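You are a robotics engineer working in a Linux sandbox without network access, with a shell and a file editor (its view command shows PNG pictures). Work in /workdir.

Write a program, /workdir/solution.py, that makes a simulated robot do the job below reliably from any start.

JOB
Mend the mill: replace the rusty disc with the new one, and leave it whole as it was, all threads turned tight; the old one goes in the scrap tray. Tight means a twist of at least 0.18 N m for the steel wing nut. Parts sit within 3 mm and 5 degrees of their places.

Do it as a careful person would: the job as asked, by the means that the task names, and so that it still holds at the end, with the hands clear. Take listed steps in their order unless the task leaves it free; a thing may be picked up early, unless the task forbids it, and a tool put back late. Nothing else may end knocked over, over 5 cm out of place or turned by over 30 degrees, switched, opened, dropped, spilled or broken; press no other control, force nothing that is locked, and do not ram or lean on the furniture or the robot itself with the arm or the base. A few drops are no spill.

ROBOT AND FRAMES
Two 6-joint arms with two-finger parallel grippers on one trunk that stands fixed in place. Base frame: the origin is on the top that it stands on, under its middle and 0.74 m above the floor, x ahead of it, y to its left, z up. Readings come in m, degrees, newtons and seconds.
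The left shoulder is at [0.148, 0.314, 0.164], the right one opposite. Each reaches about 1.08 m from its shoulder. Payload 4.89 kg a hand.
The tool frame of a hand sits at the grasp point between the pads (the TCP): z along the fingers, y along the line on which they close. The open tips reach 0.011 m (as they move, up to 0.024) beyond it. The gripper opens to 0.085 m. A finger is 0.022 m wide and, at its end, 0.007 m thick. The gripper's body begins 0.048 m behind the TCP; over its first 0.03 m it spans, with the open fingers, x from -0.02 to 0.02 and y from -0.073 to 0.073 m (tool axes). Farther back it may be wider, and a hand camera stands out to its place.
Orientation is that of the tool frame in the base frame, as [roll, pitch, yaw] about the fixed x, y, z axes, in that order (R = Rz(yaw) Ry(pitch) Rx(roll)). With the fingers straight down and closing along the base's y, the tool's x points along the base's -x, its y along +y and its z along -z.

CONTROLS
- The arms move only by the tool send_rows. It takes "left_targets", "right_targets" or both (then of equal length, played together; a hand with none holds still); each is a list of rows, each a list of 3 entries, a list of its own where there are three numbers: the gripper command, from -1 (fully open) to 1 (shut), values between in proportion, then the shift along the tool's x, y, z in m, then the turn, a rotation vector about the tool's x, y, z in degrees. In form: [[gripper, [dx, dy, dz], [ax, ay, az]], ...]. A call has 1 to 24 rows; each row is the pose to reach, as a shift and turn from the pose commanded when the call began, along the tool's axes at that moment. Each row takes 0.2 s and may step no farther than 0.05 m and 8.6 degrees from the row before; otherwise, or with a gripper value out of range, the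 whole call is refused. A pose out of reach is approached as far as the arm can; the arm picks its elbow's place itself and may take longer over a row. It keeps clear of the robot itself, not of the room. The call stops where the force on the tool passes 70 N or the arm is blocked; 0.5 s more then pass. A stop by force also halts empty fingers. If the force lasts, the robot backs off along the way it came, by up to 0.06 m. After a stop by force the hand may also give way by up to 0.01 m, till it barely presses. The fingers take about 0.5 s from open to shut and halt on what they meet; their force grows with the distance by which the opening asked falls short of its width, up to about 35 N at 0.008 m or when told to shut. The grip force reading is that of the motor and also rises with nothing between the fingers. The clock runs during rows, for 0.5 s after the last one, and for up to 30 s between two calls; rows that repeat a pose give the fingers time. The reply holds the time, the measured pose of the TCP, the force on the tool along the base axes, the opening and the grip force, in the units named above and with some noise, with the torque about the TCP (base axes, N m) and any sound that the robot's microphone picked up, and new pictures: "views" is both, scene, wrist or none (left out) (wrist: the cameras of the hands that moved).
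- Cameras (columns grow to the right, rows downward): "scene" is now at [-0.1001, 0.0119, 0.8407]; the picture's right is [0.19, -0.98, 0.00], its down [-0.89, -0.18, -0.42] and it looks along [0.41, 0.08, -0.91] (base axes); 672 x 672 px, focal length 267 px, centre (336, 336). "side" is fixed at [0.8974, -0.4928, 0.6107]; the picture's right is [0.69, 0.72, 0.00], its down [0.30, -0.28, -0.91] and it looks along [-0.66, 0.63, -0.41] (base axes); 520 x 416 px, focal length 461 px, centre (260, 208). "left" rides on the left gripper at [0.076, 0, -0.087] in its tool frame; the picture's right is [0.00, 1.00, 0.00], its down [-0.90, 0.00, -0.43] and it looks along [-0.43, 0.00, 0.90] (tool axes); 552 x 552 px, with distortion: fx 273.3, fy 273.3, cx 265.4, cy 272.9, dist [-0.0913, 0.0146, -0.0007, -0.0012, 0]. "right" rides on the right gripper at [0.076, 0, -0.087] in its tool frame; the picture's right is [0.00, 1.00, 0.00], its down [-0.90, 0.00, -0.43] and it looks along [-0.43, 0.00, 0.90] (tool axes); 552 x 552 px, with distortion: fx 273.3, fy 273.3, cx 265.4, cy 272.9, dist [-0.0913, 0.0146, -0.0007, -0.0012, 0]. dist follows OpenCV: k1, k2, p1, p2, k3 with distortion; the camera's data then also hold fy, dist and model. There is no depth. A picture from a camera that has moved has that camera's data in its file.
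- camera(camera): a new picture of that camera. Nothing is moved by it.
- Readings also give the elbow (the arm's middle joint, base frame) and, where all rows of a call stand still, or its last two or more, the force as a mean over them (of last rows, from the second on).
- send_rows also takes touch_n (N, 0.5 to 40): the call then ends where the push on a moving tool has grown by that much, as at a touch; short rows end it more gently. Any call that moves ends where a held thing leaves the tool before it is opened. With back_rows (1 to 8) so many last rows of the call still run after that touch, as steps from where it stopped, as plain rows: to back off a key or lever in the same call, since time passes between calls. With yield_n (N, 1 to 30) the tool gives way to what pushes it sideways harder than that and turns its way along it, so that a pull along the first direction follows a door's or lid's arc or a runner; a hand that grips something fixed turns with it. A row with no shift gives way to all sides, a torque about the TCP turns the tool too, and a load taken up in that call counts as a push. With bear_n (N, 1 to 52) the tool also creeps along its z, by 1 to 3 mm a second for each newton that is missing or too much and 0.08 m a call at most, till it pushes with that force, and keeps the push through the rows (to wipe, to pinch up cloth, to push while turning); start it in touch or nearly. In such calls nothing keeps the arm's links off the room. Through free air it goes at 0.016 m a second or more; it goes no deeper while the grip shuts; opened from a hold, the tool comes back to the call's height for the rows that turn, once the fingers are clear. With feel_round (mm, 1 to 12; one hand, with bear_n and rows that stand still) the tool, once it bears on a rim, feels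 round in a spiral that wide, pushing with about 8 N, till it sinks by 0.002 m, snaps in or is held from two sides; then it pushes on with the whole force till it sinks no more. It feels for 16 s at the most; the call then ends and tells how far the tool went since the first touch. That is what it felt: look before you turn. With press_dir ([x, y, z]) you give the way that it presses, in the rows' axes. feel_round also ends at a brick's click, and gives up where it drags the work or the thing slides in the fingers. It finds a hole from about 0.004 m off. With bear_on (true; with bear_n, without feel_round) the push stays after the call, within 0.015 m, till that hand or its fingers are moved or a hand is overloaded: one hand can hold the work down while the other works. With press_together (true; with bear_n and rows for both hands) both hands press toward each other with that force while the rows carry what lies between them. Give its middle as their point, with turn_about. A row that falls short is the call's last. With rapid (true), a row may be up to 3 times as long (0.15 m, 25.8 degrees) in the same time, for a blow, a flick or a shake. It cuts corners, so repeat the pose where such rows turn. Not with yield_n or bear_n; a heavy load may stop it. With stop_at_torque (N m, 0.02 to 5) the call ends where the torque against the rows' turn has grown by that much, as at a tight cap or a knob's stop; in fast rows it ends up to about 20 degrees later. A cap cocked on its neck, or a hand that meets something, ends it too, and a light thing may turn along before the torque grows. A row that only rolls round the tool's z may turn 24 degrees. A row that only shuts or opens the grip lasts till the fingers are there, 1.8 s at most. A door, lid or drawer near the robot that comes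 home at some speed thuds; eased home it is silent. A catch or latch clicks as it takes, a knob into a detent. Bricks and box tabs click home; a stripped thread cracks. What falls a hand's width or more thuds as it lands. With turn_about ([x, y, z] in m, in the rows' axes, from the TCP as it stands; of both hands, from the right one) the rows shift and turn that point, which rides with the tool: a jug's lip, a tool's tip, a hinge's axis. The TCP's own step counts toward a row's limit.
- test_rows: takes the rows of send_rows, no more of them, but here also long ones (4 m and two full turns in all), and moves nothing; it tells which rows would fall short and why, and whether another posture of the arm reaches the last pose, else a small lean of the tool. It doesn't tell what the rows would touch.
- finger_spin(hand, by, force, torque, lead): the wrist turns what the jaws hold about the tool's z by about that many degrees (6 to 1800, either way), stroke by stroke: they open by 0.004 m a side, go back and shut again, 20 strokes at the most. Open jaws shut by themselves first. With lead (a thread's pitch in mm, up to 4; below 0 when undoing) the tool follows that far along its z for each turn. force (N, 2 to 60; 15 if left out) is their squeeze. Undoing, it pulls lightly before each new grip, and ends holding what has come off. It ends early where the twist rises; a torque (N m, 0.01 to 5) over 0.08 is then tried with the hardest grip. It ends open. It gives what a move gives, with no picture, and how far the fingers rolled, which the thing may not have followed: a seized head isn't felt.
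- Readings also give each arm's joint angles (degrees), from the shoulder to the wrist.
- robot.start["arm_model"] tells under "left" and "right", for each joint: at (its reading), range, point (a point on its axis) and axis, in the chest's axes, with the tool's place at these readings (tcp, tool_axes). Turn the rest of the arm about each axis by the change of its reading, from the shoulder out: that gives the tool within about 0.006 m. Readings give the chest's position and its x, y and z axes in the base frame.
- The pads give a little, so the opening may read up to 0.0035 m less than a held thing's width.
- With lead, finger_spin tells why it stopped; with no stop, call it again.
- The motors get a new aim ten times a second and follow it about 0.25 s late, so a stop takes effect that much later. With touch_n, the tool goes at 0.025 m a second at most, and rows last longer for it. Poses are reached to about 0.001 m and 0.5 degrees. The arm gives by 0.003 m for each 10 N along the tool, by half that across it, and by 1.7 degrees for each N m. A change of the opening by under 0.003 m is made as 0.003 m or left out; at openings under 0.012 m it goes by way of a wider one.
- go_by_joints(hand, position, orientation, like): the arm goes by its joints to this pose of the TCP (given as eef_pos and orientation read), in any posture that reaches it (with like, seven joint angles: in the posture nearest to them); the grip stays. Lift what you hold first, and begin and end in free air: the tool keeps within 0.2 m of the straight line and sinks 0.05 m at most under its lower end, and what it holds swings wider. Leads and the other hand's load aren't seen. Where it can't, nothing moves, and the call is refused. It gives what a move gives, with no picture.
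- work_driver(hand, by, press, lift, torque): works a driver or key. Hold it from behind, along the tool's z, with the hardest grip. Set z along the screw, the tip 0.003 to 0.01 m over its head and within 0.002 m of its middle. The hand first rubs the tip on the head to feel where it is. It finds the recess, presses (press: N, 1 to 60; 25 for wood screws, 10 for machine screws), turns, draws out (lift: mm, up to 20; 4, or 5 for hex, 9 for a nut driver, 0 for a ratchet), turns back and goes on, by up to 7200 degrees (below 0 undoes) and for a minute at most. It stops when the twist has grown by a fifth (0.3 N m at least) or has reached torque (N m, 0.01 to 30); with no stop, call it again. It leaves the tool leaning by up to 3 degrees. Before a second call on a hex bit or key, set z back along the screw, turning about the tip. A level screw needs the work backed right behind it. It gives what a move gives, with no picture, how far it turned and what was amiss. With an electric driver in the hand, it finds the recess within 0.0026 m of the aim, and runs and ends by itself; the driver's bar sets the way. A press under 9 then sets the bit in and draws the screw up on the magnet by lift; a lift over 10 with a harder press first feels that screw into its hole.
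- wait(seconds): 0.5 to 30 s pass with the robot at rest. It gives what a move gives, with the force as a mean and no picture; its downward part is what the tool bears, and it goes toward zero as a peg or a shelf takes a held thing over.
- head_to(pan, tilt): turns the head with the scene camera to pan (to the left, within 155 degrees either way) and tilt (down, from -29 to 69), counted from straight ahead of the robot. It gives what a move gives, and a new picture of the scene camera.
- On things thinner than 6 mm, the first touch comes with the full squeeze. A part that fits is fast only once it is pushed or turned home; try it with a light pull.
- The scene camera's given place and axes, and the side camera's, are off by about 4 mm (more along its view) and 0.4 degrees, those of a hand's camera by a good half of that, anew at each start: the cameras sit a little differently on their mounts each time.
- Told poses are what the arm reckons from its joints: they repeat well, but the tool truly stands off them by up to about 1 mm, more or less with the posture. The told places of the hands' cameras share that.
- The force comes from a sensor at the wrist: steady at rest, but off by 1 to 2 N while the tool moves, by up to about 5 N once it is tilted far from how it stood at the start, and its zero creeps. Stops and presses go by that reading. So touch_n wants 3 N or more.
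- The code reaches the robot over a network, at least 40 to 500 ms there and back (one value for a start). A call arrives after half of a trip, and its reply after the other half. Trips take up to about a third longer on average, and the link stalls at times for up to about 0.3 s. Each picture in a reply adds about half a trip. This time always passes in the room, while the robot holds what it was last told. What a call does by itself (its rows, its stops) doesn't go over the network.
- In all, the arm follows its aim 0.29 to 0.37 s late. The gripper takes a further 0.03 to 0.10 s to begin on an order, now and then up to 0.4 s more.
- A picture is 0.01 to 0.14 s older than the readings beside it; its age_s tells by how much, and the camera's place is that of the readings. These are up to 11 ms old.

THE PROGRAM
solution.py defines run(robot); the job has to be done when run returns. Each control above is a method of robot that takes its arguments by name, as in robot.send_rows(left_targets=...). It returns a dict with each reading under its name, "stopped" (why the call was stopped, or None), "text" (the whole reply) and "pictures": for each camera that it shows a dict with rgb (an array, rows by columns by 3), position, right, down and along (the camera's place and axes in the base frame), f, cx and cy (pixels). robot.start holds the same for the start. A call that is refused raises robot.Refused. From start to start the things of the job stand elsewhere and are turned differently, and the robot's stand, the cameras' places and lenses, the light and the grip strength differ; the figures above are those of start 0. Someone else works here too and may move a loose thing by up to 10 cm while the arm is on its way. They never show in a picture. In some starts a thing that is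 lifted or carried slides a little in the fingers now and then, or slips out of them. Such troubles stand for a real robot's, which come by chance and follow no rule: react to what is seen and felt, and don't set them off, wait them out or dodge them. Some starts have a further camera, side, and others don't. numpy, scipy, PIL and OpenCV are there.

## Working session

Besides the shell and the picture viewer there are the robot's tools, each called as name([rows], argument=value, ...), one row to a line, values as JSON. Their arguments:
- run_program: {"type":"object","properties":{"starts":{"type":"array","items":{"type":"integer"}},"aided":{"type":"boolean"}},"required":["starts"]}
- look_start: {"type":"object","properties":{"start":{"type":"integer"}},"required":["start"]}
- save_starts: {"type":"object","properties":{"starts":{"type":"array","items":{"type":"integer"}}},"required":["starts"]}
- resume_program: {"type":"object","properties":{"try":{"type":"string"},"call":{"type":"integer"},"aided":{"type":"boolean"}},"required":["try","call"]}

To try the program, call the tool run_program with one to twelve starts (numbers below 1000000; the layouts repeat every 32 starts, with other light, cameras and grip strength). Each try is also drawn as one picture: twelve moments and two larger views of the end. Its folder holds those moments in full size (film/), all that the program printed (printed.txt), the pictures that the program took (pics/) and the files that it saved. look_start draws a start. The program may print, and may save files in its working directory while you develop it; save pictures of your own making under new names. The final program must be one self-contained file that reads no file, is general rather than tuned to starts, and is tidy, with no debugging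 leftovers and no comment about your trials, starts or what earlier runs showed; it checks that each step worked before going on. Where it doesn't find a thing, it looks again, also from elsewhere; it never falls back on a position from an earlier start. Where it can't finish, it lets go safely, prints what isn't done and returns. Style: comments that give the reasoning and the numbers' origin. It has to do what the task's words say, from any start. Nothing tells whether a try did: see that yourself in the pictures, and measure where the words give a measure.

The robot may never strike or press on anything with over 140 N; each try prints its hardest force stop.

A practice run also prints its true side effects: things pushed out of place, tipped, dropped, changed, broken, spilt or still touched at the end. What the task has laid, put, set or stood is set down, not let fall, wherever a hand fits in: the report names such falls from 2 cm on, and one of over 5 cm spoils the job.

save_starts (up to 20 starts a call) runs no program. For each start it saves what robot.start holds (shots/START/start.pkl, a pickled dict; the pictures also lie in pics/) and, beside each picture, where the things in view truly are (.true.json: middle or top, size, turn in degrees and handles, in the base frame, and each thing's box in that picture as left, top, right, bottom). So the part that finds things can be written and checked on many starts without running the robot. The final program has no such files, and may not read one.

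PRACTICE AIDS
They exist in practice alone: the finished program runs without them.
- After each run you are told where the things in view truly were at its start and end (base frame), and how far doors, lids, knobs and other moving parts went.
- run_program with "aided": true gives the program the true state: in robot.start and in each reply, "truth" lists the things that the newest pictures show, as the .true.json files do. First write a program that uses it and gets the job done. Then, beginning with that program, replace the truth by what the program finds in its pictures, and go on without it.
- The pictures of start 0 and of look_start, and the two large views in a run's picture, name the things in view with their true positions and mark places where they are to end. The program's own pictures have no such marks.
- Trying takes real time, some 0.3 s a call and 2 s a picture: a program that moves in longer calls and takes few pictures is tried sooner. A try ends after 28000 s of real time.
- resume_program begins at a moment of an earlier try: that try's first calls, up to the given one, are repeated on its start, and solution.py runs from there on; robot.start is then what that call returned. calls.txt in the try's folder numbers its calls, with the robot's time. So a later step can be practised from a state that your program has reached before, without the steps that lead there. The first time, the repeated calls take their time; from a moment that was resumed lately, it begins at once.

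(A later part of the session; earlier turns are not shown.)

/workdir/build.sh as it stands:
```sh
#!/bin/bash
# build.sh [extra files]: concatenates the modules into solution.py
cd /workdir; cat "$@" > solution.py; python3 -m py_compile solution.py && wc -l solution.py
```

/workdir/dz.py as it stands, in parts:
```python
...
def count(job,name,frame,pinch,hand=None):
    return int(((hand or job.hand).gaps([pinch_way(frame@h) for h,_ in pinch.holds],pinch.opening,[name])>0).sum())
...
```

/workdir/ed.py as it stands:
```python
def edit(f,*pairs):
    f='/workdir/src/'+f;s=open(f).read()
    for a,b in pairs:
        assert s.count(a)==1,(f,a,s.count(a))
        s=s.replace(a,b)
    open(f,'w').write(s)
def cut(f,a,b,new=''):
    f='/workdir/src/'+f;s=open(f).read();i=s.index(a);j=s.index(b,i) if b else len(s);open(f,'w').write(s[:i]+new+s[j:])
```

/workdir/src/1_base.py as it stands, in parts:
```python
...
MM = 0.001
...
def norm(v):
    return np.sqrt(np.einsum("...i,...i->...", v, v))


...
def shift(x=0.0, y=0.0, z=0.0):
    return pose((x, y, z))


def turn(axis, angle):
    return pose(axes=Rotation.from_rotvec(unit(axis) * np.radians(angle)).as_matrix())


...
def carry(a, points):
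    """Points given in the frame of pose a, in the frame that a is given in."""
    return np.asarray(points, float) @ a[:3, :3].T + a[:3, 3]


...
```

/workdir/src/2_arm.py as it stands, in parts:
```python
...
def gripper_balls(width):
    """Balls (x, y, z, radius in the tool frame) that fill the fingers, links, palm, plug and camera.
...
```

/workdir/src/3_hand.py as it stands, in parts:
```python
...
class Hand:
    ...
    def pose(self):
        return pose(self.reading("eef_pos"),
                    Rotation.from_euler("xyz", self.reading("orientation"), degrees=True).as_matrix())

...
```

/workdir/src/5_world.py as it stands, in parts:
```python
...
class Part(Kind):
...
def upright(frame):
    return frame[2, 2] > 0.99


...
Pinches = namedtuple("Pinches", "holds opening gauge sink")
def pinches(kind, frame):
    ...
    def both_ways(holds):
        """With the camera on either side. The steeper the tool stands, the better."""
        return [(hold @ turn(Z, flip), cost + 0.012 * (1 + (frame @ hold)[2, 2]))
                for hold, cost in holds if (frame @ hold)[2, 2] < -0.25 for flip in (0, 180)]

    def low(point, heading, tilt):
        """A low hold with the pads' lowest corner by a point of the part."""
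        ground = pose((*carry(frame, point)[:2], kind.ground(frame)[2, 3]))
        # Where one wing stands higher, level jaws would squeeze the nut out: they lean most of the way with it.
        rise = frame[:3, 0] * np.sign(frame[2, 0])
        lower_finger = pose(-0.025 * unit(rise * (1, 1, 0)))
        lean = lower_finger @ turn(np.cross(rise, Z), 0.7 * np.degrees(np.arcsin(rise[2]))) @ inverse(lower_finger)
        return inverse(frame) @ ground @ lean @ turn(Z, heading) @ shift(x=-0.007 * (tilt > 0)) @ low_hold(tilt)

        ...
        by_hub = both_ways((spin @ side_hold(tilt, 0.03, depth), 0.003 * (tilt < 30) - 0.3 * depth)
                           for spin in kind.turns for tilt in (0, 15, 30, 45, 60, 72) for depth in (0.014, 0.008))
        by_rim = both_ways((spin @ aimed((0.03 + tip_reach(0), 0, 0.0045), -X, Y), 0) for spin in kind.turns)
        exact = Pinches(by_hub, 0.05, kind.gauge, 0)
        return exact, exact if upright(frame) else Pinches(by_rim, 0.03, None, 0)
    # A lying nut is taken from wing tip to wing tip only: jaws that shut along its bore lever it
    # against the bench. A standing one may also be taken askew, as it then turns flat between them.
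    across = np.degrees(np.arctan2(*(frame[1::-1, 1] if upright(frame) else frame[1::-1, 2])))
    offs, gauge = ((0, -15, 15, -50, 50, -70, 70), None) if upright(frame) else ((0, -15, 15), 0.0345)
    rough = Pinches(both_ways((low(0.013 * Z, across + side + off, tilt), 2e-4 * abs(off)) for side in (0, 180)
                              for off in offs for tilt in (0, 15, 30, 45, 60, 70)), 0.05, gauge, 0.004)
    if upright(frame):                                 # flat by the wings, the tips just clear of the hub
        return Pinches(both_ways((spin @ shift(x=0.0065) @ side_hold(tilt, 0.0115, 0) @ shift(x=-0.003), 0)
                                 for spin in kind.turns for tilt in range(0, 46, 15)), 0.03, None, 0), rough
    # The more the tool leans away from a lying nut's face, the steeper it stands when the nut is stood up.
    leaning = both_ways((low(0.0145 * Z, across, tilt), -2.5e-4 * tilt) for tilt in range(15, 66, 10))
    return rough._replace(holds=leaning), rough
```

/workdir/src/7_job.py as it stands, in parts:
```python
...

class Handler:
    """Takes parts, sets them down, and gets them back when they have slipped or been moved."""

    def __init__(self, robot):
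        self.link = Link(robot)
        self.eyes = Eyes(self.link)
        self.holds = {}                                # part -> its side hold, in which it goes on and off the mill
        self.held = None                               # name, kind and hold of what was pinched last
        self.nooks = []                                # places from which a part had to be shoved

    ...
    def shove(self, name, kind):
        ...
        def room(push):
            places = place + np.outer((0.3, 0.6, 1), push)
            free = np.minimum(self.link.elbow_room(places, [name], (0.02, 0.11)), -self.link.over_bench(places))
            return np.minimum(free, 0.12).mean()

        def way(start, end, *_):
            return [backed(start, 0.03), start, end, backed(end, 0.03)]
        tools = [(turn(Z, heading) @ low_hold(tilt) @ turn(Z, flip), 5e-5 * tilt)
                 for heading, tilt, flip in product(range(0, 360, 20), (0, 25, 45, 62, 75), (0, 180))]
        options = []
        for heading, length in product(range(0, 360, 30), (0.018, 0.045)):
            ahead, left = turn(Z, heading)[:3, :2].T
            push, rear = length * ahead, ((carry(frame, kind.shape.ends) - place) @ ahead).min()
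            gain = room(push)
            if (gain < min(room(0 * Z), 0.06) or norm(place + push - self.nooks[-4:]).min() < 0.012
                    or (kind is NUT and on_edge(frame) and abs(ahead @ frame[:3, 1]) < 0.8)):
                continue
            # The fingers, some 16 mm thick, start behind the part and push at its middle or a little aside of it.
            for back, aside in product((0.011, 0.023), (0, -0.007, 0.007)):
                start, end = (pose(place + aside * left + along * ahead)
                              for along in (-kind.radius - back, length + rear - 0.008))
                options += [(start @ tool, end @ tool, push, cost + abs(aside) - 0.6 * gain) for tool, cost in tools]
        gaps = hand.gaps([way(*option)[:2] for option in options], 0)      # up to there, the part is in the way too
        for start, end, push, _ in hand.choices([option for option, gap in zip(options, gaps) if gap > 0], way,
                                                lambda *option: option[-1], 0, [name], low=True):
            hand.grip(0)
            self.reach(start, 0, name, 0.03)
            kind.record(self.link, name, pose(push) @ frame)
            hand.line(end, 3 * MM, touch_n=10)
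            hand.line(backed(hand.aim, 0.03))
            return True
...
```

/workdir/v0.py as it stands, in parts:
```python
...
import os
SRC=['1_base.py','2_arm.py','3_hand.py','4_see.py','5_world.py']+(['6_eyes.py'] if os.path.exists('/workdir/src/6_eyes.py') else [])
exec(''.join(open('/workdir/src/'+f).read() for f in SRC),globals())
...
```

```bash
cd /workdir && cp -r src old/src_053 && cat > /tmp/e.py <<'EOF'
from ed import *
edit('7_job.py',
('''        options = []
        for heading, length in product(range(0, 360, 30), (0.018, 0.045)):
            ahead, left = turn(Z, heading)[:3, :2].T
            push, rear = length * ahead, ((carry(frame, kind.shape.ends) - place) @ ahead).min()
            gain = room(push)
''','''        corners = carry(frame, np.unique(kind.shape.ends.reshape(-1, 3), axis=0)) - place
        options = []
        for heading, length in product(range(0, 360, 30), (0.018, 0.045)):
            ahead, left = turn(Z, heading)[:3, :2].T
            push, gain = length * ahead, room(length * ahead)
'''),
('''            # The fingers, some 16 mm thick, start behind the part and push at its middle or a little aside of it.
            for back, aside in product((0.011, 0.023), (0, -0.007, 0.007)):
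                start, end = (pose(place + aside * left + along * ahead)
                              for along in (-kind.radius - back, length + rear - 0.008))
                options += [(start @ tool, end @ tool, push, cost + abs(aside) - 0.6 * gain) for tool, cost in tools]
''','''            # The fingers start behind the part and have to meet it near its middle: farther out they only turn it.
            middle = corners[abs(corners @ left) < 0.45 * kind.radius]
            for aside in (0, -0.007, 0.007):
                line = pose(place + aside * left)
                runs = free_runs([tool for tool, _ in tools], ahead, middle - aside * left)
                options += [(pose(-(kind.radius + back) * ahead) @ line @ tool, pose(run * ahead + push) @ line @ tool,
                             push, cost + abs(aside) - 0.6 * gain)
                            for (tool, cost), run in zip(tools, runs) if run < np.inf for back in (0.011, 0.023)]
'''),
('''class Handler:
''','''def free_runs(tools, ahead, points):
    """How far shut fingers go ahead from each of some poses until they bite 2 mm into one of some points."""
    tips = gripper_balls(0)
    tips = tips[tips[:, 2] > -0.005]
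    offs = points[:, None, None] - np.array([carry(tool, tips[:, :3]) for tool in tools])
    along = offs @ ahead
    bite = (tips[:, 3] - 2 * MM) ** 2 - norm(offs) ** 2 + along ** 2
    return np.where(bite > 0, along - np.sqrt(abs(bite)), np.inf).min((0, 2))


class Handler:
'''))
edit('5_world.py',
('''    def low(point, heading, tilt):
        """A low hold with the pads' lowest corner by a point of the part."""''',
'''    def low(point, heading, tilt, past=0.007):
        """A low hold with the pads' lowest corner so far past a point of the part."""'''),
('shift(x=-0.007 * (tilt > 0))','shift(x=-past * (tilt > 0))'),
('''    offs, gauge = ((0, -15, 15, -50, 50, -70, 70), None) if upright(frame) else ((0, -15, 15), 0.0345)
    rough = Pinches(both_ways((low(0.013 * Z, across + side + off, tilt), 2e-4 * abs(off)) for side in (0, 180)
                              for off in offs for tilt in (0, 15, 30, 45, 60, 70)), 0.05, gauge, 0.004)
''','''    offs, gauge = ((0, 15, 40, 50, 60, 70), None) if upright(frame) else ((0, 15, 25), 0.0345)
    ways = product((0, 180), sorted({*offs, *np.negative(offs)}), (0, 15, 30, 37, 45, 52, 60, 70), (0.007, 0.003))
    rough = Pinches(both_ways((low(0.013 * Z, across + side + off, tilt, past), 2e-4 * abs(off) - 0.5 * past)
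                              for side, off, tilt, past in ways), 0.05, gauge, 0.004)
'''))
EOF
PYTHONPATH=. python3 /tmp/e.py && ./build.sh src/*.py && time python3 shv.py
```

```text
2104 solution.py
('052_start272', 359, 'second nut', (0.044, 0.074)) [52.01 70.02 10.77] x [-0.43 -0.9   0.  ] z [-0.8   0.38 -0.45]
  pick tilt 37 [ 0.38 -0.46 -0.8 ] (0.05, 0.0345, 0.004) gap [2.4]
     cpu 1.3
  shove [-58.68   0.     0.  ] tool z [ 0.54 -0.45 -0.71] gaps [ 7.  5.  2. -0. -3. -5. -5. -3. -3. -3. -4. -3. -3. -1.  1.  1.  2.  3.  5.  8.]
     cpu 2.2
('052_start272', 694, 'second nut', (0.049, 0.074)) [57.79 68.87  7.28] x [-0.47 -0.83  0.29] z [-0.87  0.49  0.  ]
  pick tilt 35 [ 0.27 -0.5  -0.82] (0.05, 0.0345, 0.004) gap [1.31]
     cpu 1.4
  shove [ 22.2  -38.45   0.  ] tool z [ 0.35 -0.61 -0.71] gaps [11. 10.  8.  6.  3.  1. -1. -2. -2. -2. -2. -4. -4. -3. -2.]
     cpu 1.5
('052_start221', 400, 'first nut', (0.082, -0.333)) [  81.81 -333.04    0.3 ] x [0.85 0.53 0.  ] z [0. 0. 1.]
  pick tilt 60 [-0.27 -0.82 -0.5 ] (0.05, None, 0.004) gap [5.11]
     cpu 1.5
  shove [71.89  0.    0.  ] tool z [-0.44 -0.76 -0.47] gaps [11.  9.  7.  5.  3.  1. -0. -2. -2. -3. -4. -4. -4. -4. -5. -3. -3. -4. -2. -1.  1.  3.  5.  8.]
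     cpu 1.4
('052_start221', 650, 'first nut', (0.05, -0.327)) [  50.37 -327.39    0.3 ] x [-0.09  1.    0.  ] z [0. 0. 1.]
   False
     cpu 1.4
   False
     cpu 0.6
('052_start195', 420, 'first nut', (0.11, -0.335)) [ 110.85 -335.15    0.3 ] x [0.94 0.35 0.  ] z [0. 0. 1.]
  pick tilt 45 [-0.35 -0.62 -0.71] (0.05, None, 0.004) gap [5.99]
     cpu 1.5
  shove [64.79  0.    0.  ] tool z [ 0.15 -0.87 -0.47] gaps [ 4.  2.  0. -0. -2. -1. -2. -2. -2. -2. -3. -3. -3. -4. -3. -3. -5. -3. -2. -0.  2.  5.]
     cpu 2.0
real	0m31.438s
user	0m33.157s
sys	0m2.300s
```

```bash
cd /workdir && ./build.sh src/*.py && awk 'length>120{print FILENAME": "FNR": "length}' solution.py; grep -n -i -E "trial|earlier run|start [0-9]|debug|truth|aided|pickle|open\(" solution.py; python3 - <<'EOF'
import ast,re
src=open('/workdir/solution.py').read();t=ast.parse(src)
names=[n.id for n in ast.walk(t) if isinstance(n,ast.Name)]+[n.attr for n in ast.walk(t) if isinstance(n,ast.Attribute)]
defs=[]
for n in ast.walk(t):
    if isinstance(n,(ast.FunctionDef,ast.ClassDef)): defs.append((n.name,0))
    if isinstance(n,(ast.Import,ast.ImportFrom)): defs+= [((a.asname or a.name),0) for a in n.names]
for n in t.body:
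    if isinstance(n,ast.Assign):
        for x in ast.walk(n.targets[0]):
            if isinstance(x,ast.Name): defs.append((x.id,1))
print('unused',[d for d,k in defs if names.count(d)<=k and not d.startswith('__')])
# unused locals
for f in ast.walk(t):
    if isinstance(f,ast.FunctionDef):
        st={n.id for n in ast.walk(f) if isinstance(n,ast.Name) and isinstance(n.ctx,ast.Store)}|{a.arg for a in f.args.args}
        ld={n.id for n in ast.walk(f) if isinstance(n,ast.Name) and isinstance(n.ctx,ast.Load)}
        u=st-ld-{'_','self'}
        if u: print(f.name,u)
EOF
(time timeout 400 python3 m.py 0 16) 2>&1 | tail -20
```

```text
2104 solution.py
unused []
0 0.1 t 581 cpu 22 handle:75,0,17|15 handle:75,0,17|15 handle:66,0,13|6 set:(0.20 -0.29),0|18 set:(0.20 0.00),0|12 turn:0|7 set:(0.20 0.06),0|11 turn:-15|7 slide:-1,75,0|6 set:(0.14 -0.12),10|13 slide:-1,75,0|6 turn:0|7 tighten:10,10,-6|10 turn:15|7 tighten:40,10,-6|10
16 0.1 t 616 cpu 58 handle:75,10,17|15 handle:83,25,7|5 handle:72,16,13|5 set:(-0.00 -0.29),0|13 set:(-0.00 -0.14),0|11 turn:0|7 set:(-0.00 -0.20),0|12 turn:-5|2 slide:-1,85,-15|7 set:(0.09 0.21),20|1 slide:-1,85,-15|7 turn:5|7 tighten:15,10,-6|9 turn:15|7 tighten:40,10,-6|10

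real	1m21.952s
user	1m21.449s
sys	0m0.233s
```

```bash
cd /workdir && cat src/../x_log.py | head -80; ls runs | tail -30; ls
```

```text
# development logging (never part of the final file)
import traceback,time,pickle,sys
np.set_printoptions(precision=1,suppress=True,linewidth=200)
LOGF=open('log.txt','w')
def log(*a): print(*a,file=LOGF,flush=True)
def tlist(d):
    t=d.get('truth') or []
    return t.get('things',[]) if isinstance(t,dict) else t
def tshow(d,keys=('nut','disc','yoke')):
    return ' '.join('%s%s/%s'%(x['name'].split()[-1][0] if 'disc' not in x['name'] else x['name'][0].upper(),[round(v*1e3) for v in x['centre']],x.get('tilt')) for x in tlist(d) if any(k in x['name'] for k in keys)).replace(', ',',')
_call=Link.call
NCALL=[0]
def call(s,control,**k):
    d=_call(s,control,**k);NCALL[0]+=1
    why=d.get('stopped') or ''
    if 'out of reach' in d.get('text',''): why+=str([l for l in d['text'].split('\n') if 'out of reach' in l])
    snd=[l for l in d.get('text','').split('\n') if 'sound' in l.lower() or 'hear' in l.lower()]
    h='left' if 'left_targets' in k else 'right'
    if 'feel_round' in k: log('    FEEL',[l for l in d['text'].split('\n') if 'feel' in l or 'felt' in l or 'touch' in l])
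    if (why or snd) and control=='send_rows':
        log('    #%d'%NCALL[0],d['time_s'],why.replace('the force on the tool ','').split(';')[0][:170].replace('changed by as much as was asked','touch').replace(' (%s hand)'%h,''),snd or '',np.array(d[h+'_eef_pos'])*1e3,d[h+'_wrist_force'],d[h+'_width'])
    return d
Link.call=call
def allows(s,p):
    NCALL[0]+=1;p=thinned(p,24)
    try: text=s.link.robot.test_rows(**s.rows(p))["text"]
    except s.link.robot.Refused as e: text='fall short REFUSED '+str(e)
    r="fall short" not in text
    if not r: log('    refused #%d'%NCALL[0],p[-1][:3,3]*1e3,sys._getframe(1).f_code.co_name,text[:120].replace('\n',' '))
    return r
Hand.allows=allows
def short(x):
    if isinstance(x,np.ndarray) and x.shape==(4,4): return '<%s up%.2f y%.0f>'%((x[:3,3]*1e3).round(1),x[2,2],np.degrees(np.arctan2(x[1,0],x[0,0])))
    if isinstance(x,(tuple,list)): return '('+','.join(map(short,x[:4]))+')'
    if isinstance(x,(float,np.floating)): return '%.3g'%x
    return str(x) if isinstance(x,(str,int,np.integer,bool,np.bool_,type(None))) else '.'
def wrap(cls,name,truth=True):
    f=getattr(cls,name)
    def g(s,*a,**k):
        t=time.process_time();r=f(s,*a,**k);d=s.link.latest;h=getattr(s,'hand',None)
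        log('  ',name,[x for x in a if isinstance(x,(str,int))],'->',short(r),'#%d'%NCALL[0],d['time_s'],'cpu%.0f'%(time.process_time()-t),*(['w %.1f'%(h.width*1e3),tshow(d)] if truth else []));return r
    setattr(cls,name,g)
for n in('clasp','let_go'): wrap(Handler,n)
for n in('run_down','poke','tighten'): wrap(Job,n,False)
for n in('spot','spot_mill','measure_mill'): wrap(Eyes,n,False)
wrap(Handler,'landing',False)
def truth_error(s,kind,f):
    c=carry(f,kind.shape.middle);T=[np.array(t.get('centre') or t['top']) for t in tlist(s.link.latest) if {id(NUT):'nut',id(DISC):'disc',id(TRAY):'nix'}[id(kind)] in t['name']]
    return min(((c-t)*1e3 for t in T),key=lambda v:norm(v[:2]),default=None)
_find=Eyes.find
def find(s,name,kind):
    n=len(SHOTS);f=_find(s,name,kind);log('   find',name,short(f),'err',truth_error(s,kind,f),'views',len(SHOTS)-n,'proof %.2f'%proof([LAST[0]],kind.shape,f,[name]),'#%d'%NCALL[0],s.link.latest['time_s']);return f
Eyes.find=find
_on=Eyes.on_axis
def on_axis(s,name,kind,home,far):
    n=len(SHOTS);r=_on(s,name,kind,home,far)
    if len(SHOTS)>n: log('   on_axis',name,short(r),'views',len(SHOTS)-n,'match %.2f'%match([LAST[0]],kind.shape,home@shift(z=r[0])@turn(Z,r[1]),[name])[0] if r else '','#%d'%NCALL[0],tshow(s.link.latest))
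    return r
Eyes.on_axis=on_axis
SHOTS=[];LAST=[None];SHOTF=open('shots.pk','wb')
_shoot=Eyes.shoot
def shoot(s,hand):
    v=LAST[0]=_shoot(s,hand);d=s.link.latest;f=sys._getframe(1)
    while f.f_code.co_name in('look','look_round'): f=f.f_back
    SHOTS.append(0);pic=dict(d['pictures'][hand.name]);pic['rgb']=cv2.imencode('.png',pic['rgb'])[1]
    pickle.dump(dict(tag=f.f_code.co_name+' '+str(f.f_locals.get('name','')),call=NCALL[0],hand=hand.name,pic=pic,truth=tlist(d),tool=hand.pose,width=hand.width,mount=hand.mount_error,mill=s.mill,bench=s.bench,frames={k:x[1] for k,x in s.link.shapes.items()},joints={h.name:h.joints for h in s.link.hands.values()}),SHOTF);SHOTF.flush()
    return v
Eyes.shoot=shoot
_best=Hand.best
def best(s,options,way,cost,purpose,**w):
    o=_best(s,options,way,cost,purpose,**w)
    if purpose!='look' and 'park' not in purpose: log('   best',purpose,short(o),'gap %.0f'%(s.gaps([way(*o)],w['width'],w.get('without',()))[0]*1e3))
    return o
Hand.best=best
_persist=Job.persist
def persist(s,step):
    def logged():
        try: step()
        except Exception as e:
            log('FAIL',repr(e),'#%d'%NCALL[0],s.link.latest['time_s'],' < '.join(f.name for f in traceback.extract_tb(e.__traceback__)[::-1]),tshow(s.link.latest));raise
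048_start313
048_start315
048_start317
048_start320
048_start323
050_start257
050_start272
050_start307
050_start330
050_start331
050_start333
050_start335
050_start336
050_start338
050_start341
050_start342
050_start349
051_start272
052_start192
052_start193
052_start194
052_start195
052_start200
052_start208
052_start209
052_start211
052_start212
052_start221
052_start257
052_start272
__pycache__
blk.py
build.sh
cv.py
cy.py
dm.py
dm2.py
dz.py
dz2.py
dz3.py
e1.py
e10.py
e11.py
e12.py
e13.py
e14.py
e15.py
e2.py
e3.py
e4.py
e5.py
e6.py
e7.py
e8.py
e9.py
ed.py
eg.py
fd.py
fe.py
fg.py
fs.py
ft.py
ft2.py
h.py
hp.py
kin.py
last.sh
lg.sh
lib0.py
m.py
mkres.py
mock.py
mont.py
mt.py
nat.py
nat2.py
nutdata.py
old
ov.py
pics
pk.py
po.py
pp.py
rc.py
rmap.py
runs
sh.py
sh2.py
shots
shv.py
shv2.py
solution.py
src
st.py
start0
sv.py
sv2.py
sv3.py
t.py
t1.py
t2.py
t_fit.py
t_fit2.py
t_fit3.py
t_kin.py
t_pawl.py
t_pawl2.py
t_plan.py
t_why.py
tab.py
v
v0.py
v1.py
v10.py
v11.py
v12.py
v13.py
v14.py
v15.py
v16.py
v17.py
v18.py
v19.py
v2.py
v3.py
v4.py
v5.py
v6.py
v7.py
v8.py
v9.py
vis.py
w1.py
x_blk.py
x_drop.py
x_gap.py
x_log.py
x_mock.py
x_p2.py
x_probe.py
x_res.py
x_run.py
x_t2.py
x_test.py
x_truth.py
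```

```bash
cd /workdir && ./build.sh src/*.py && cp solution.py old/final_053.py
```

```text
2104 solution.py
```

run_program(starts=[352,354,355,357,360,365,368,369,371,375,378,383])

```text
start 352: the program ran to its end; ended at 910 s after 471 calls; force stops 0; side effects: none; picture: runs/053_start352/film.png
truly, at the start (base frame, m): new disc middle [0.135, 0.173, 0.021], turned -25.0 degrees; mill yoke middle [0.108, 0.1, 0.124], turned 0.0 degrees; steel wing nut middle [0.134, 0.16, 0.125], turned -3.0 degrees; steel wing nut middle [0.134, 0.04, 0.125], turned -3.0 degrees; rusty disc middle [0.092, 0.1, 0.124], turned 180.0 degrees; nix scrap top [0.145, -0.12, 0.004], turned 87.0 degrees
truly, at the end (base frame, m): new disc middle [0.092, 0.1, 0.124], turned 90.0 degrees; mill yoke middle [0.107, 0.1, 0.124], turned 79.0 degrees; steel wing nut middle [0.134, 0.16, 0.125], turned -90.0 degrees; steel wing nut middle [0.134, 0.04, 0.125], turned -90.0 degrees; rusty disc middle [0.144, -0.118, 0.025], turned -49.0 degrees; nix scrap top [0.145, -0.12, 0.004], turned 87.0 degrees; hand mill crank middle [-0.115, 0.101, 0.053], turned to 0.0 degrees (shut 0.0, open 360.0); scrap tray middle [0.145, -0.12, 0.015], turned 87.0 degrees
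truly, parts that move: hand mill crank turns from 0 (shut) to 360 (open) degrees: 0 at the start, 0 to 0 on the way, 0 at the end
The mill is mended.

start 354: the program ran to its end; ended at 893 s after 431 calls; force stops 0; side effects: none; picture: runs/053_start354/film.png
truly, at the start (base frame, m): new disc middle [0.057, -0.188, 0.021], turned 73.0 degrees; mill yoke middle [0.092, -0.1, 0.124], turned 180.0 degrees; steel wing nut middle [0.066, -0.16, 0.125], turned 177.0 degrees; steel wing nut middle [0.066, -0.04, 0.125], turned 177.0 degrees; rusty disc middle [0.108, -0.1, 0.124], turned 0.0 degrees; nix scrap top [0.168, 0.08, 0.004], turned -84.0 degrees; hand mill crank middle [0.315, -0.101, 0.053], turned to 0.0 degrees (shut 0.0, open 360.0); leaflet middle [0.373, 0.174, 0.133], turned -91.0 degrees
truly, at the end (base frame, m): new disc middle [0.108, -0.1, 0.124], turned -90.0 degrees; mill yoke middle [0.093, -0.1, 0.124], turned -123.0 degrees; steel wing nut middle [0.066, -0.16, 0.125], turned 90.0 degrees; steel wing nut middle [0.066, -0.04, 0.125], turned 90.0 degrees; rusty disc middle [0.171, 0.075, 0.025], turned 127.0 degrees; nix scrap top [0.168, 0.08, 0.004], turned -84.0 degrees; scrap tray middle [0.168, 0.08, 0.015], turned -84.0 degrees; hand mill crank middle [0.315, -0.101, 0.053], turned to 0.0 degrees (shut 0.0, open 360.0); leaflet middle [0.373, 0.174, 0.133], turned -91.0 degrees
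truly, parts that move: hand mill crank turns from 0 (shut) to 360 (open) degrees: 0 at the start, 0 to 0 on the way, 0 at the end
The mill is mended.

start 355: the program ran to its end; ended at 1065 s after 464 calls; force stops 0; side effects: none; picture: runs/053_start355/film.png
truly, at the start (base frame, m): new disc middle [0.325, 0.02, 0.021], turned 133.0 degrees; mill yoke middle [0.092, 0.1, 0.124], turned 180.0 degrees; steel wing nut middle [0.066, 0.04, 0.125], turned 177.0 degrees; steel wing nut middle [0.066, 0.16, 0.125], turned 177.0 degrees; rusty disc middle [0.108, 0.1, 0.124], turned 0.0 degrees; nix scrap top [0.038, 0.191, 0.004], turned -73.0 degrees; leaflet middle [0.426, 0.418, 0.133], turned -90.0 degrees; hand mill crank middle [0.315, 0.099, 0.053], turned to 0.0 degrees (shut 0.0, open 360.0)
truly, at the end (base frame, m): new disc middle [0.108, 0.1, 0.124], turned 90.0 degrees; mill yoke middle [0.093, 0.1, 0.124], turned -108.0 degrees; steel wing nut middle [0.066, 0.04, 0.125], turned 90.0 degrees; steel wing nut middle [0.066, 0.16, 0.125], turned 90.0 degrees; rusty disc middle [0.042, 0.191, 0.025], turned 129.0 degrees; nix scrap top [0.038, 0.191, 0.004], turned -73.0 degrees; scrap tray middle [0.038, 0.191, 0.015], turned -73.0 degrees; hand mill crank middle [0.315, 0.099, 0.053], turned to 0.0 degrees (shut 0.0, open 360.0)
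truly, parts that move: hand mill crank turns from 0 (shut) to 360 (open) degrees: 0 at the start, 0 to 0 on the way, 0 at the end
Trouble: a part slipped out of the fingers.
The mill is mended.

start 357: the program ran to its end; ended at 909 s after 479 calls; force stops 0; side effects: none; picture: runs/053_start357/film.png
truly, at the start (base frame, m): new disc middle [0.1, -0.12, 0.021], turned -95.0 degrees; mill yoke middle [0.092, 0.0, 0.124], turned 180.0 degrees; steel wing nut middle [0.066, -0.06, 0.125], turned 177.0 degrees; steel wing nut middle [0.066, 0.06, 0.125], turned 177.0 degrees; rusty disc middle [0.108, 0.0, 0.124], turned 0.0 degrees; nix scrap top [0.068, 0.186, 0.004], turned -85.0 degrees; leaflet middle [0.474, 0.348, 0.133], turned -109.0 degrees; hand mill crank middle [0.315, -0.001, 0.053], turned to 0.0 degrees (shut 0.0, open 360.0)
truly, at the end (base frame, m): new disc middle [0.107, 0.0, 0.124], turned -90.0 degrees; mill yoke middle [0.093, 0.0, 0.124], turned -83.0 degrees; steel wing nut middle [0.066, -0.06, 0.125], turned 90.0 degrees; steel wing nut middle [0.066, 0.06, 0.125], turned 90.0 degrees; rusty disc middle [0.073, 0.183, 0.025], turned 178.0 degrees; nix scrap top [0.068, 0.186, 0.004], turned -85.0 degrees; hand mill crank middle [0.315, -0.001, 0.053], turned to 0.0 degrees (shut 0.0, open 360.0); scrap tray middle [0.068, 0.186, 0.015], turned -85.0 degrees
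truly, parts that move: hand mill crank turns from 0 (shut) to 360 (open) degrees: 0 at the start, 0 to 0 on the way, 0 at the end
Trouble: the fingers missed the new disc.
The mill is mended.

start 360: the program ran to its end; ended at 1024 s after 481 calls; force stops 0; side effects: none; picture: runs/053_start360/film.png
truly, at the start (base frame, m): new disc middle [0.265, -0.275, 0.021], turned -40.0 degrees; mill yoke middle [0.093, -0.1, 0.124], turned -180.0 degrees; steel wing nut middle [0.066, -0.16, 0.125], turned 177.0 degrees; steel wing nut middle [0.066, -0.04, 0.125], turned 177.0 degrees; rusty disc middle [0.108, -0.1, 0.124], turned 0.0 degrees; nix scrap top [0.069, 0.159, 0.004], turned -130.0 degrees; hand mill crank middle [0.315, -0.101, 0.053], turned to 0.0 degrees (shut 0.0, open 360.0); leaflet middle [0.414, 0.13, 0.133], turned -103.0 degrees
truly, at the end (base frame, m): new disc middle [0.108, -0.1, 0.124], turned -90.0 degrees; mill yoke middle [0.093, -0.1, 0.124], turned -109.0 degrees; steel wing nut middle [0.066, -0.16, 0.125], turned -90.0 degrees; steel wing nut middle [0.066, -0.04, 0.125], turned 90.0 degrees; rusty disc middle [0.076, 0.159, 0.025], turned 159.0 degrees; nix scrap top [0.069, 0.159, 0.004], turned -130.0 degrees; hand mill crank middle [0.315, -0.101, 0.053], turned to 0.0 degrees (shut 0.0, open 360.0); scrap tray middle [0.069, 0.159, 0.015], turned -130.0 degrees
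truly, parts that move: hand mill crank turns from 0 (shut) to 360 (open) degrees: 0 at the start, 0 to 0 on the way, 0 at the end
Trouble: a part slipped out of the fingers.
The mill is mended.

start 365: the program ran to its end; ended at 875 s after 433 calls; force stops 0; side effects: none; picture: runs/053_start365/film.png
truly, at the start (base frame, m): new disc middle [0.228, -0.031, 0.021], turned 177.0 degrees; mill yoke middle [0.092, 0.1, 0.124], turned 180.0 degrees; steel wing nut middle [0.066, 0.04, 0.125], turned 177.0 degrees; steel wing nut middle [0.066, 0.16, 0.125], turned 177.0 degrees; rusty disc middle [0.108, 0.1, 0.124], turned 0.0 degrees; nix scrap top [0.046, 0.236, 0.004], turned -51.0 degrees
truly, at the end (base frame, m): new disc middle [0.108, 0.1, 0.124], turned -90.0 degrees; mill yoke middle [0.093, 0.1, 0.124], turned -92.0 degrees; steel wing nut middle [0.066, 0.04, 0.125], turned 90.0 degrees; steel wing nut middle [0.066, 0.16, 0.125], turned 90.0 degrees; rusty disc middle [0.048, 0.235, 0.025], turned 143.0 degrees; nix scrap top [0.046, 0.236, 0.004], turned -51.0 degrees; scrap tray middle [0.046, 0.236, 0.015], turned -51.0 degrees; hand mill crank middle [0.315, 0.099, 0.053], turned to 0.0 degrees (shut 0.0, open 360.0)
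truly, parts that move: hand mill crank turns from 0 (shut) to 360 (open) degrees: 0 at the start, 0 to 0 on the way, 0 at the end
The mill is mended.

start 368: the program ran to its end; ended at 924 s after 445 calls; force stops 0; side effects: none; picture: runs/053_start368/film.png
truly, at the start (base frame, m): new disc middle [0.109, -0.128, 0.021], turned 142.0 degrees; mill yoke middle [0.092, 0.1, 0.124], turned 180.0 degrees; steel wing nut middle [0.066, 0.04, 0.125], turned 177.0 degrees; steel wing nut middle [0.066, 0.16, 0.125], turned 177.0 degrees; rusty disc middle [0.108, 0.1, 0.124], turned 0.0 degrees; nix scrap top [0.086, 0.211, 0.004], turned -114.0 degrees; leaflet middle [0.354, 0.406, 0.133], turned -82.0 degrees
truly, at the end (base frame, m): new disc middle [0.107, 0.1, 0.124], turned 90.0 degrees; mill yoke middle [0.093, 0.1, 0.124], turned -96.0 degrees; steel wing nut middle [0.066, 0.04, 0.125], turned 90.0 degrees; steel wing nut middle [0.066, 0.16, 0.125], turned 90.0 degrees; rusty disc middle [0.09, 0.212, 0.025], turned 133.0 degrees; nix scrap top [0.086, 0.211, 0.004], turned -114.0 degrees; scrap tray middle [0.086, 0.211, 0.015], turned -114.0 degrees; hand mill crank middle [0.315, 0.099, 0.053], turned to 0.0 degrees (shut 0.0, open 360.0)
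truly, parts that move: hand mill crank turns from 0 (shut) to 360 (open) degrees: 0 at the start, 0 to 0 on the way, 0 at the end
The mill is mended.

start 369: the program ran to its end; ended at 928 s after 449 calls; force stops 0; side effects: none; picture: runs/053_start369/film.png
truly, at the start (base frame, m): new disc middle [0.259, -0.176, 0.021], turned -42.0 degrees; mill yoke middle [0.093, -0.05, 0.124], turned -180.0 degrees; steel wing nut middle [0.066, -0.11, 0.125], turned 177.0 degrees; steel wing nut middle [0.066, 0.01, 0.125], turned 177.0 degrees; rusty disc middle [0.108, -0.05, 0.124], turned 0.0 degrees; nix scrap top [0.04, 0.149, 0.004], turned -95.0 degrees; leaflet middle [0.449, 0.222, 0.133], turned -96.0 degrees; hand mill crank middle [0.315, -0.051, 0.053], turned to 0.0 degrees (shut 0.0, open 360.0)
truly, at the end (base frame, m): new disc middle [0.108, -0.05, 0.124], turned -90.0 degrees; mill yoke middle [0.093, -0.05, 0.124], turned -77.0 degrees; steel wing nut middle [0.066, -0.11, 0.125], turned 90.0 degrees; steel wing nut middle [0.066, 0.01, 0.125], turned -90.0 degrees; rusty disc middle [0.043, 0.146, 0.025], turned 153.0 degrees; nix scrap top [0.04, 0.149, 0.004], turned -95.0 degrees; scrap tray middle [0.04, 0.149, 0.015], turned -95.0 degrees; hand mill crank middle [0.315, -0.051, 0.053], turned to 0.0 degrees (shut 0.0, open 360.0)
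truly, parts that move: hand mill crank turns from 0 (shut) to 360 (open) degrees: 0 at the start, 0 to 0 on the way, 0 at the end
The mill is mended.

start 371: the program ran to its end; ended at 557 s after 299 calls; force stops 0; side effects: none; picture: runs/053_start371/film.png
truly, at the start (base frame, m): new disc middle [0.024, -0.115, 0.021], turned 107.0 degrees; mill yoke middle [0.092, 0.05, 0.124], turned 180.0 degrees; steel wing nut middle [0.066, -0.01, 0.125], turned 177.0 degrees; steel wing nut middle [0.066, 0.11, 0.125], turned 177.0 degrees; rusty disc middle [0.108, 0.05, 0.124], turned 0.0 degrees; nix scrap top [0.066, 0.153, 0.004], turned -81.0 degrees; leaflet middle [0.372, 0.379, 0.133], turned -97.0 degrees
truly, at the end (base frame, m): new disc middle [0.039, -0.277, 0.021], turned -4.0 degrees; mill yoke middle [0.057, 0.05, 0.124], turned 180.0 degrees; steel wing nut middle [-0.005, -0.2, 0.01], turned 180.0 degrees; steel wing nut middle [-0.005, -0.14, 0.01], turned -15.0 degrees; rusty disc middle [0.07, 0.152, 0.025], turned 120.0 degrees; nix scrap top [0.066, 0.153, 0.004], turned -81.0 degrees; scrap tray middle [0.066, 0.153, 0.015], turned -81.0 degrees; hand mill crank middle [0.315, 0.049, 0.053], turned to 0.0 degrees (shut 0.0, open 360.0)
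truly, parts that move: hand mill crank turns from 0 (shut) to 360 (open) degrees: 0 at the start, 0 to 0 on the way, 0 at the end
Trouble: the new disc met something on its way in.
Trouble: the new disc wasn't felt to stand.
Trouble: the new disc wasn't felt to stand.
Trouble: the new disc wasn't felt to stand.
Trouble: the new disc wasn't felt to stand.
Trouble: the new disc wasn't felt to stand.
Trouble: the new disc wasn't felt to stand.
Trouble: the new disc wasn't felt to stand.
Trouble: the new disc wasn't felt to stand.
Not done: put the new disc on the shaft; push the yoke home; screw the second nut on tight; screw the first nut on tight.

start 375: the program ran to its end; ended at 943 s after 441 calls; force stops 0; side effects: none; picture: runs/053_start375/film.png
truly, at the start (base frame, m): new disc middle [0.118, -0.238, 0.021], turned -177.0 degrees; mill yoke middle [0.092, 0.0, 0.124], turned 180.0 degrees; steel wing nut middle [0.066, -0.06, 0.125], turned 177.0 degrees; steel wing nut middle [0.066, 0.06, 0.125], turned 177.0 degrees; rusty disc middle [0.108, 0.0, 0.124], turned 0.0 degrees; nix scrap top [0.138, 0.22, 0.004], turned -97.0 degrees; leaflet middle [0.357, 0.311, 0.133], turned -92.0 degrees; hand mill crank middle [0.315, -0.001, 0.053], turned to 0.0 degrees (shut 0.0, open 360.0)
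truly, at the end (base frame, m): new disc middle [0.108, 0.0, 0.124], turned 90.0 degrees; mill yoke middle [0.093, 0.0, 0.124], turned -92.0 degrees; steel wing nut middle [0.066, -0.06, 0.125], turned 90.0 degrees; steel wing nut middle [0.066, 0.06, 0.125], turned 90.0 degrees; rusty disc middle [0.141, 0.22, 0.025], turned -164.0 degrees; nix scrap top [0.138, 0.22, 0.004], turned -97.0 degrees; hand mill crank middle [0.315, -0.001, 0.053], turned to 0.0 degrees (shut 0.0, open 360.0); scrap tray middle [0.138, 0.22, 0.015], turned -97.0 degrees
truly, parts that move: hand mill crank turns from 0 (shut) to 360 (open) degrees: 0 at the start, 0 to 0 on the way, 0 at the end
The mill is mended.

start 378: the program ran to its end; ended at 1183 s after 553 calls; force stops 0; side effects: none; picture: runs/053_start378/film.png
truly, at the start (base frame, m): new disc middle [0.312, -0.107, 0.021], turned 99.0 degrees; mill yoke middle [0.092, 0.0, 0.124], turned 180.0 degrees; steel wing nut middle [0.066, -0.06, 0.125], turned 177.0 degrees; steel wing nut middle [0.066, 0.06, 0.125], turned 177.0 degrees; rusty disc middle [0.108, 0.0, 0.124], turned 0.0 degrees; nix scrap top [0.032, 0.175, 0.004], turned -129.0 degrees; leaflet middle [0.371, 0.309, 0.133], turned -86.0 degrees
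truly, at the end (base frame, m): new disc middle [0.108, 0.0, 0.124], turned 90.0 degrees; mill yoke middle [0.093, 0.0, 0.124], turned -78.0 degrees; steel wing nut middle [0.066, -0.06, 0.125], turned 90.0 degrees; steel wing nut middle [0.066, 0.06, 0.125], turned 90.0 degrees; rusty disc middle [0.035, 0.176, 0.025], turned -166.0 degrees; nix scrap top [0.032, 0.175, 0.004], turned -129.0 degrees; scrap tray middle [0.032, 0.175, 0.015], turned -129.0 degrees; hand mill crank middle [0.315, -0.001, 0.053], turned to 0.0 degrees (shut 0.0, open 360.0)
truly, parts that move: hand mill crank turns from 0 (shut) to 360 (open) degrees: 0 at the start, 0 to 0 on the way, 0 at the end
Trouble: a pose was out of reach.
Trouble: a part slipped out of the fingers.
Trouble: a part slipped out of the fingers.
The mill is mended.

start 383: the program ran to its end; ended at 1009 s after 474 calls; force stops 0; side effects: none; picture: runs/053_start383/film.png
truly, at the start (base frame, m): new disc middle [0.169, -0.115, 0.021], turned -108.0 degrees; mill yoke middle [0.092, 0.0, 0.124], turned 180.0 degrees; steel wing nut middle [0.066, -0.06, 0.125], turned 177.0 degrees; steel wing nut middle [0.066, 0.06, 0.125], turned 177.0 degrees; rusty disc middle [0.108, 0.0, 0.124], turned 0.0 degrees; nix scrap top [0.059, 0.191, 0.004], turned -98.0 degrees; hand mill crank middle [0.315, -0.001, 0.053], turned to 0.0 degrees (shut 0.0, open 360.0); leaflet middle [0.421, 0.235, 0.133], turned -85.0 degrees
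truly, at the end (base frame, m): new disc middle [0.108, 0.0, 0.124], turned 90.0 degrees; mill yoke middle [0.093, 0.0, 0.124], turned -81.0 degrees; steel wing nut middle [0.066, -0.06, 0.125], turned 90.0 degrees; steel wing nut middle [0.066, 0.06, 0.125], turned 90.0 degrees; rusty disc middle [0.065, 0.188, 0.025], turned -179.0 degrees; nix scrap top [0.059, 0.191, 0.004], turned -98.0 degrees; hand mill crank middle [0.315, -0.001, 0.053], turned to 0.0 degrees (shut 0.0, open 360.0); scrap tray middle [0.059, 0.191, 0.015], turned -98.0 degrees
truly, parts that move: hand mill crank turns from 0 (shut) to 360 (open) degrees: 0 at the start, 0 to 0 on the way, 0 at the end
Trouble: a part slipped out of the fingers.
The mill is mended.
```

```bash
cd /workdir; ls runs/053_start371 runs/053_start371/film; ls runs/053_start371/pics | tail -20; tail -90 runs/053_start371/calls.txt | cut -c1-260
```

```text
runs/053_start371:
calls.txt
film
film.png
pics
printed.txt
solution.py

runs/053_start371/film:
00_0s.png
01_32s.png
02_68s.png
03_87s.png
04_113s.png
05_152s.png
06_195s.png
07_253s.png
08_319s.png
09_375s.png
10_469s.png
11_557s.png
195_right.json
195_right.png
209_right.json
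209_right.png
214_right.json
214_right.png
219_right.json
219_right.png
241_right.json
241_right.png
246_right.json
246_right.png
251_right.json
251_right.png
255_right.json
255_right.png
259_right.json
259_right.png
340_right.json
340_right.png
210 420.7 s camera
211 423.6 s test_rows
212 423.7 s test_rows
213 424.6 s send_rows
214 425.5 s send_rows
215 425.6 s camera
216 425.8 s test_rows
217 425.9 s test_rows
218 430.3 s send_rows
219 430.4 s camera
220 431.8 s test_rows
221 432.2 s test_rows
222 435.9 s send_rows
223 436.0 s camera
224 436.4 s test_rows
225 437.2 s test_rows
226 442.7 s send_rows
227 444.4 s send_rows
228 446.8 s send_rows
229 447.9 s send_rows
230 448.8 s send_rows
231 450.1 s send_rows
232 451.3 s send_rows
233 456.3 s test_rows
234 461.8 s send_rows
235 467.5 s send_rows
236 468.8 s send_rows
237 470.5 s send_rows
238 471.5 s send_rows
239 472.6 s send_rows
240 473.2 s test_rows
241 478.1 s test_rows
242 483.7 s send_rows
243 489.0 s send_rows
244 489.9 s send_rows
245 491.3 s send_rows
246 492.2 s send_rows
247 492.5 s test_rows
248 493.6 s test_rows
249 494.6 s send_rows
250 495.5 s send_rows
251 496.5 s send_rows
252 497.4 s send_rows
253 497.8 s test_rows
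254 499.0 s test_rows
255 501.3 s send_rows
256 502.3 s send_rows
257 503.3 s send_rows
258 504.2 s send_rows
259 504.6 s test_rows
260 506.1 s test_rows
261 507.8 s send_rows
262 508.7 s send_rows
263 509.8 s send_rows
264 510.7 s send_rows
265 511.2 s test_rows
266 512.7 s test_rows
267 515.0 s send_rows
268 515.9 s send_rows
269 517.8 s send_rows
270 518.8 s send_rows
271 519.1 s test_rows
272 520.3 s test_rows
273 521.9 s send_rows
274 523.8 s send_rows
275 524.7 s send_rows
276 525.1 s test_rows
277 527.0 s test_rows
278 529.3 s send_rows
279 530.2 s send_rows
280 531.3 s send_rows
281 532.2 s send_rows
282 532.6 s test_rows
283 534.3 s test_rows
284 536.6 s send_rows
285 537.6 s send_rows
286 539.5 s send_rows
287 540.5 s send_rows
288 540.8 s test_rows
289 542.2 s test_rows
290 543.5 s send_rows
291 545.5 s send_rows
292 546.4 s send_rows
293 548.1 s send_rows
294 549.2 s send_rows
295 550.5 s send_rows
296 550.9 s test_rows
297 551.5 s test_rows
298 557.1 s send_rows
299 557.1 s camera
```

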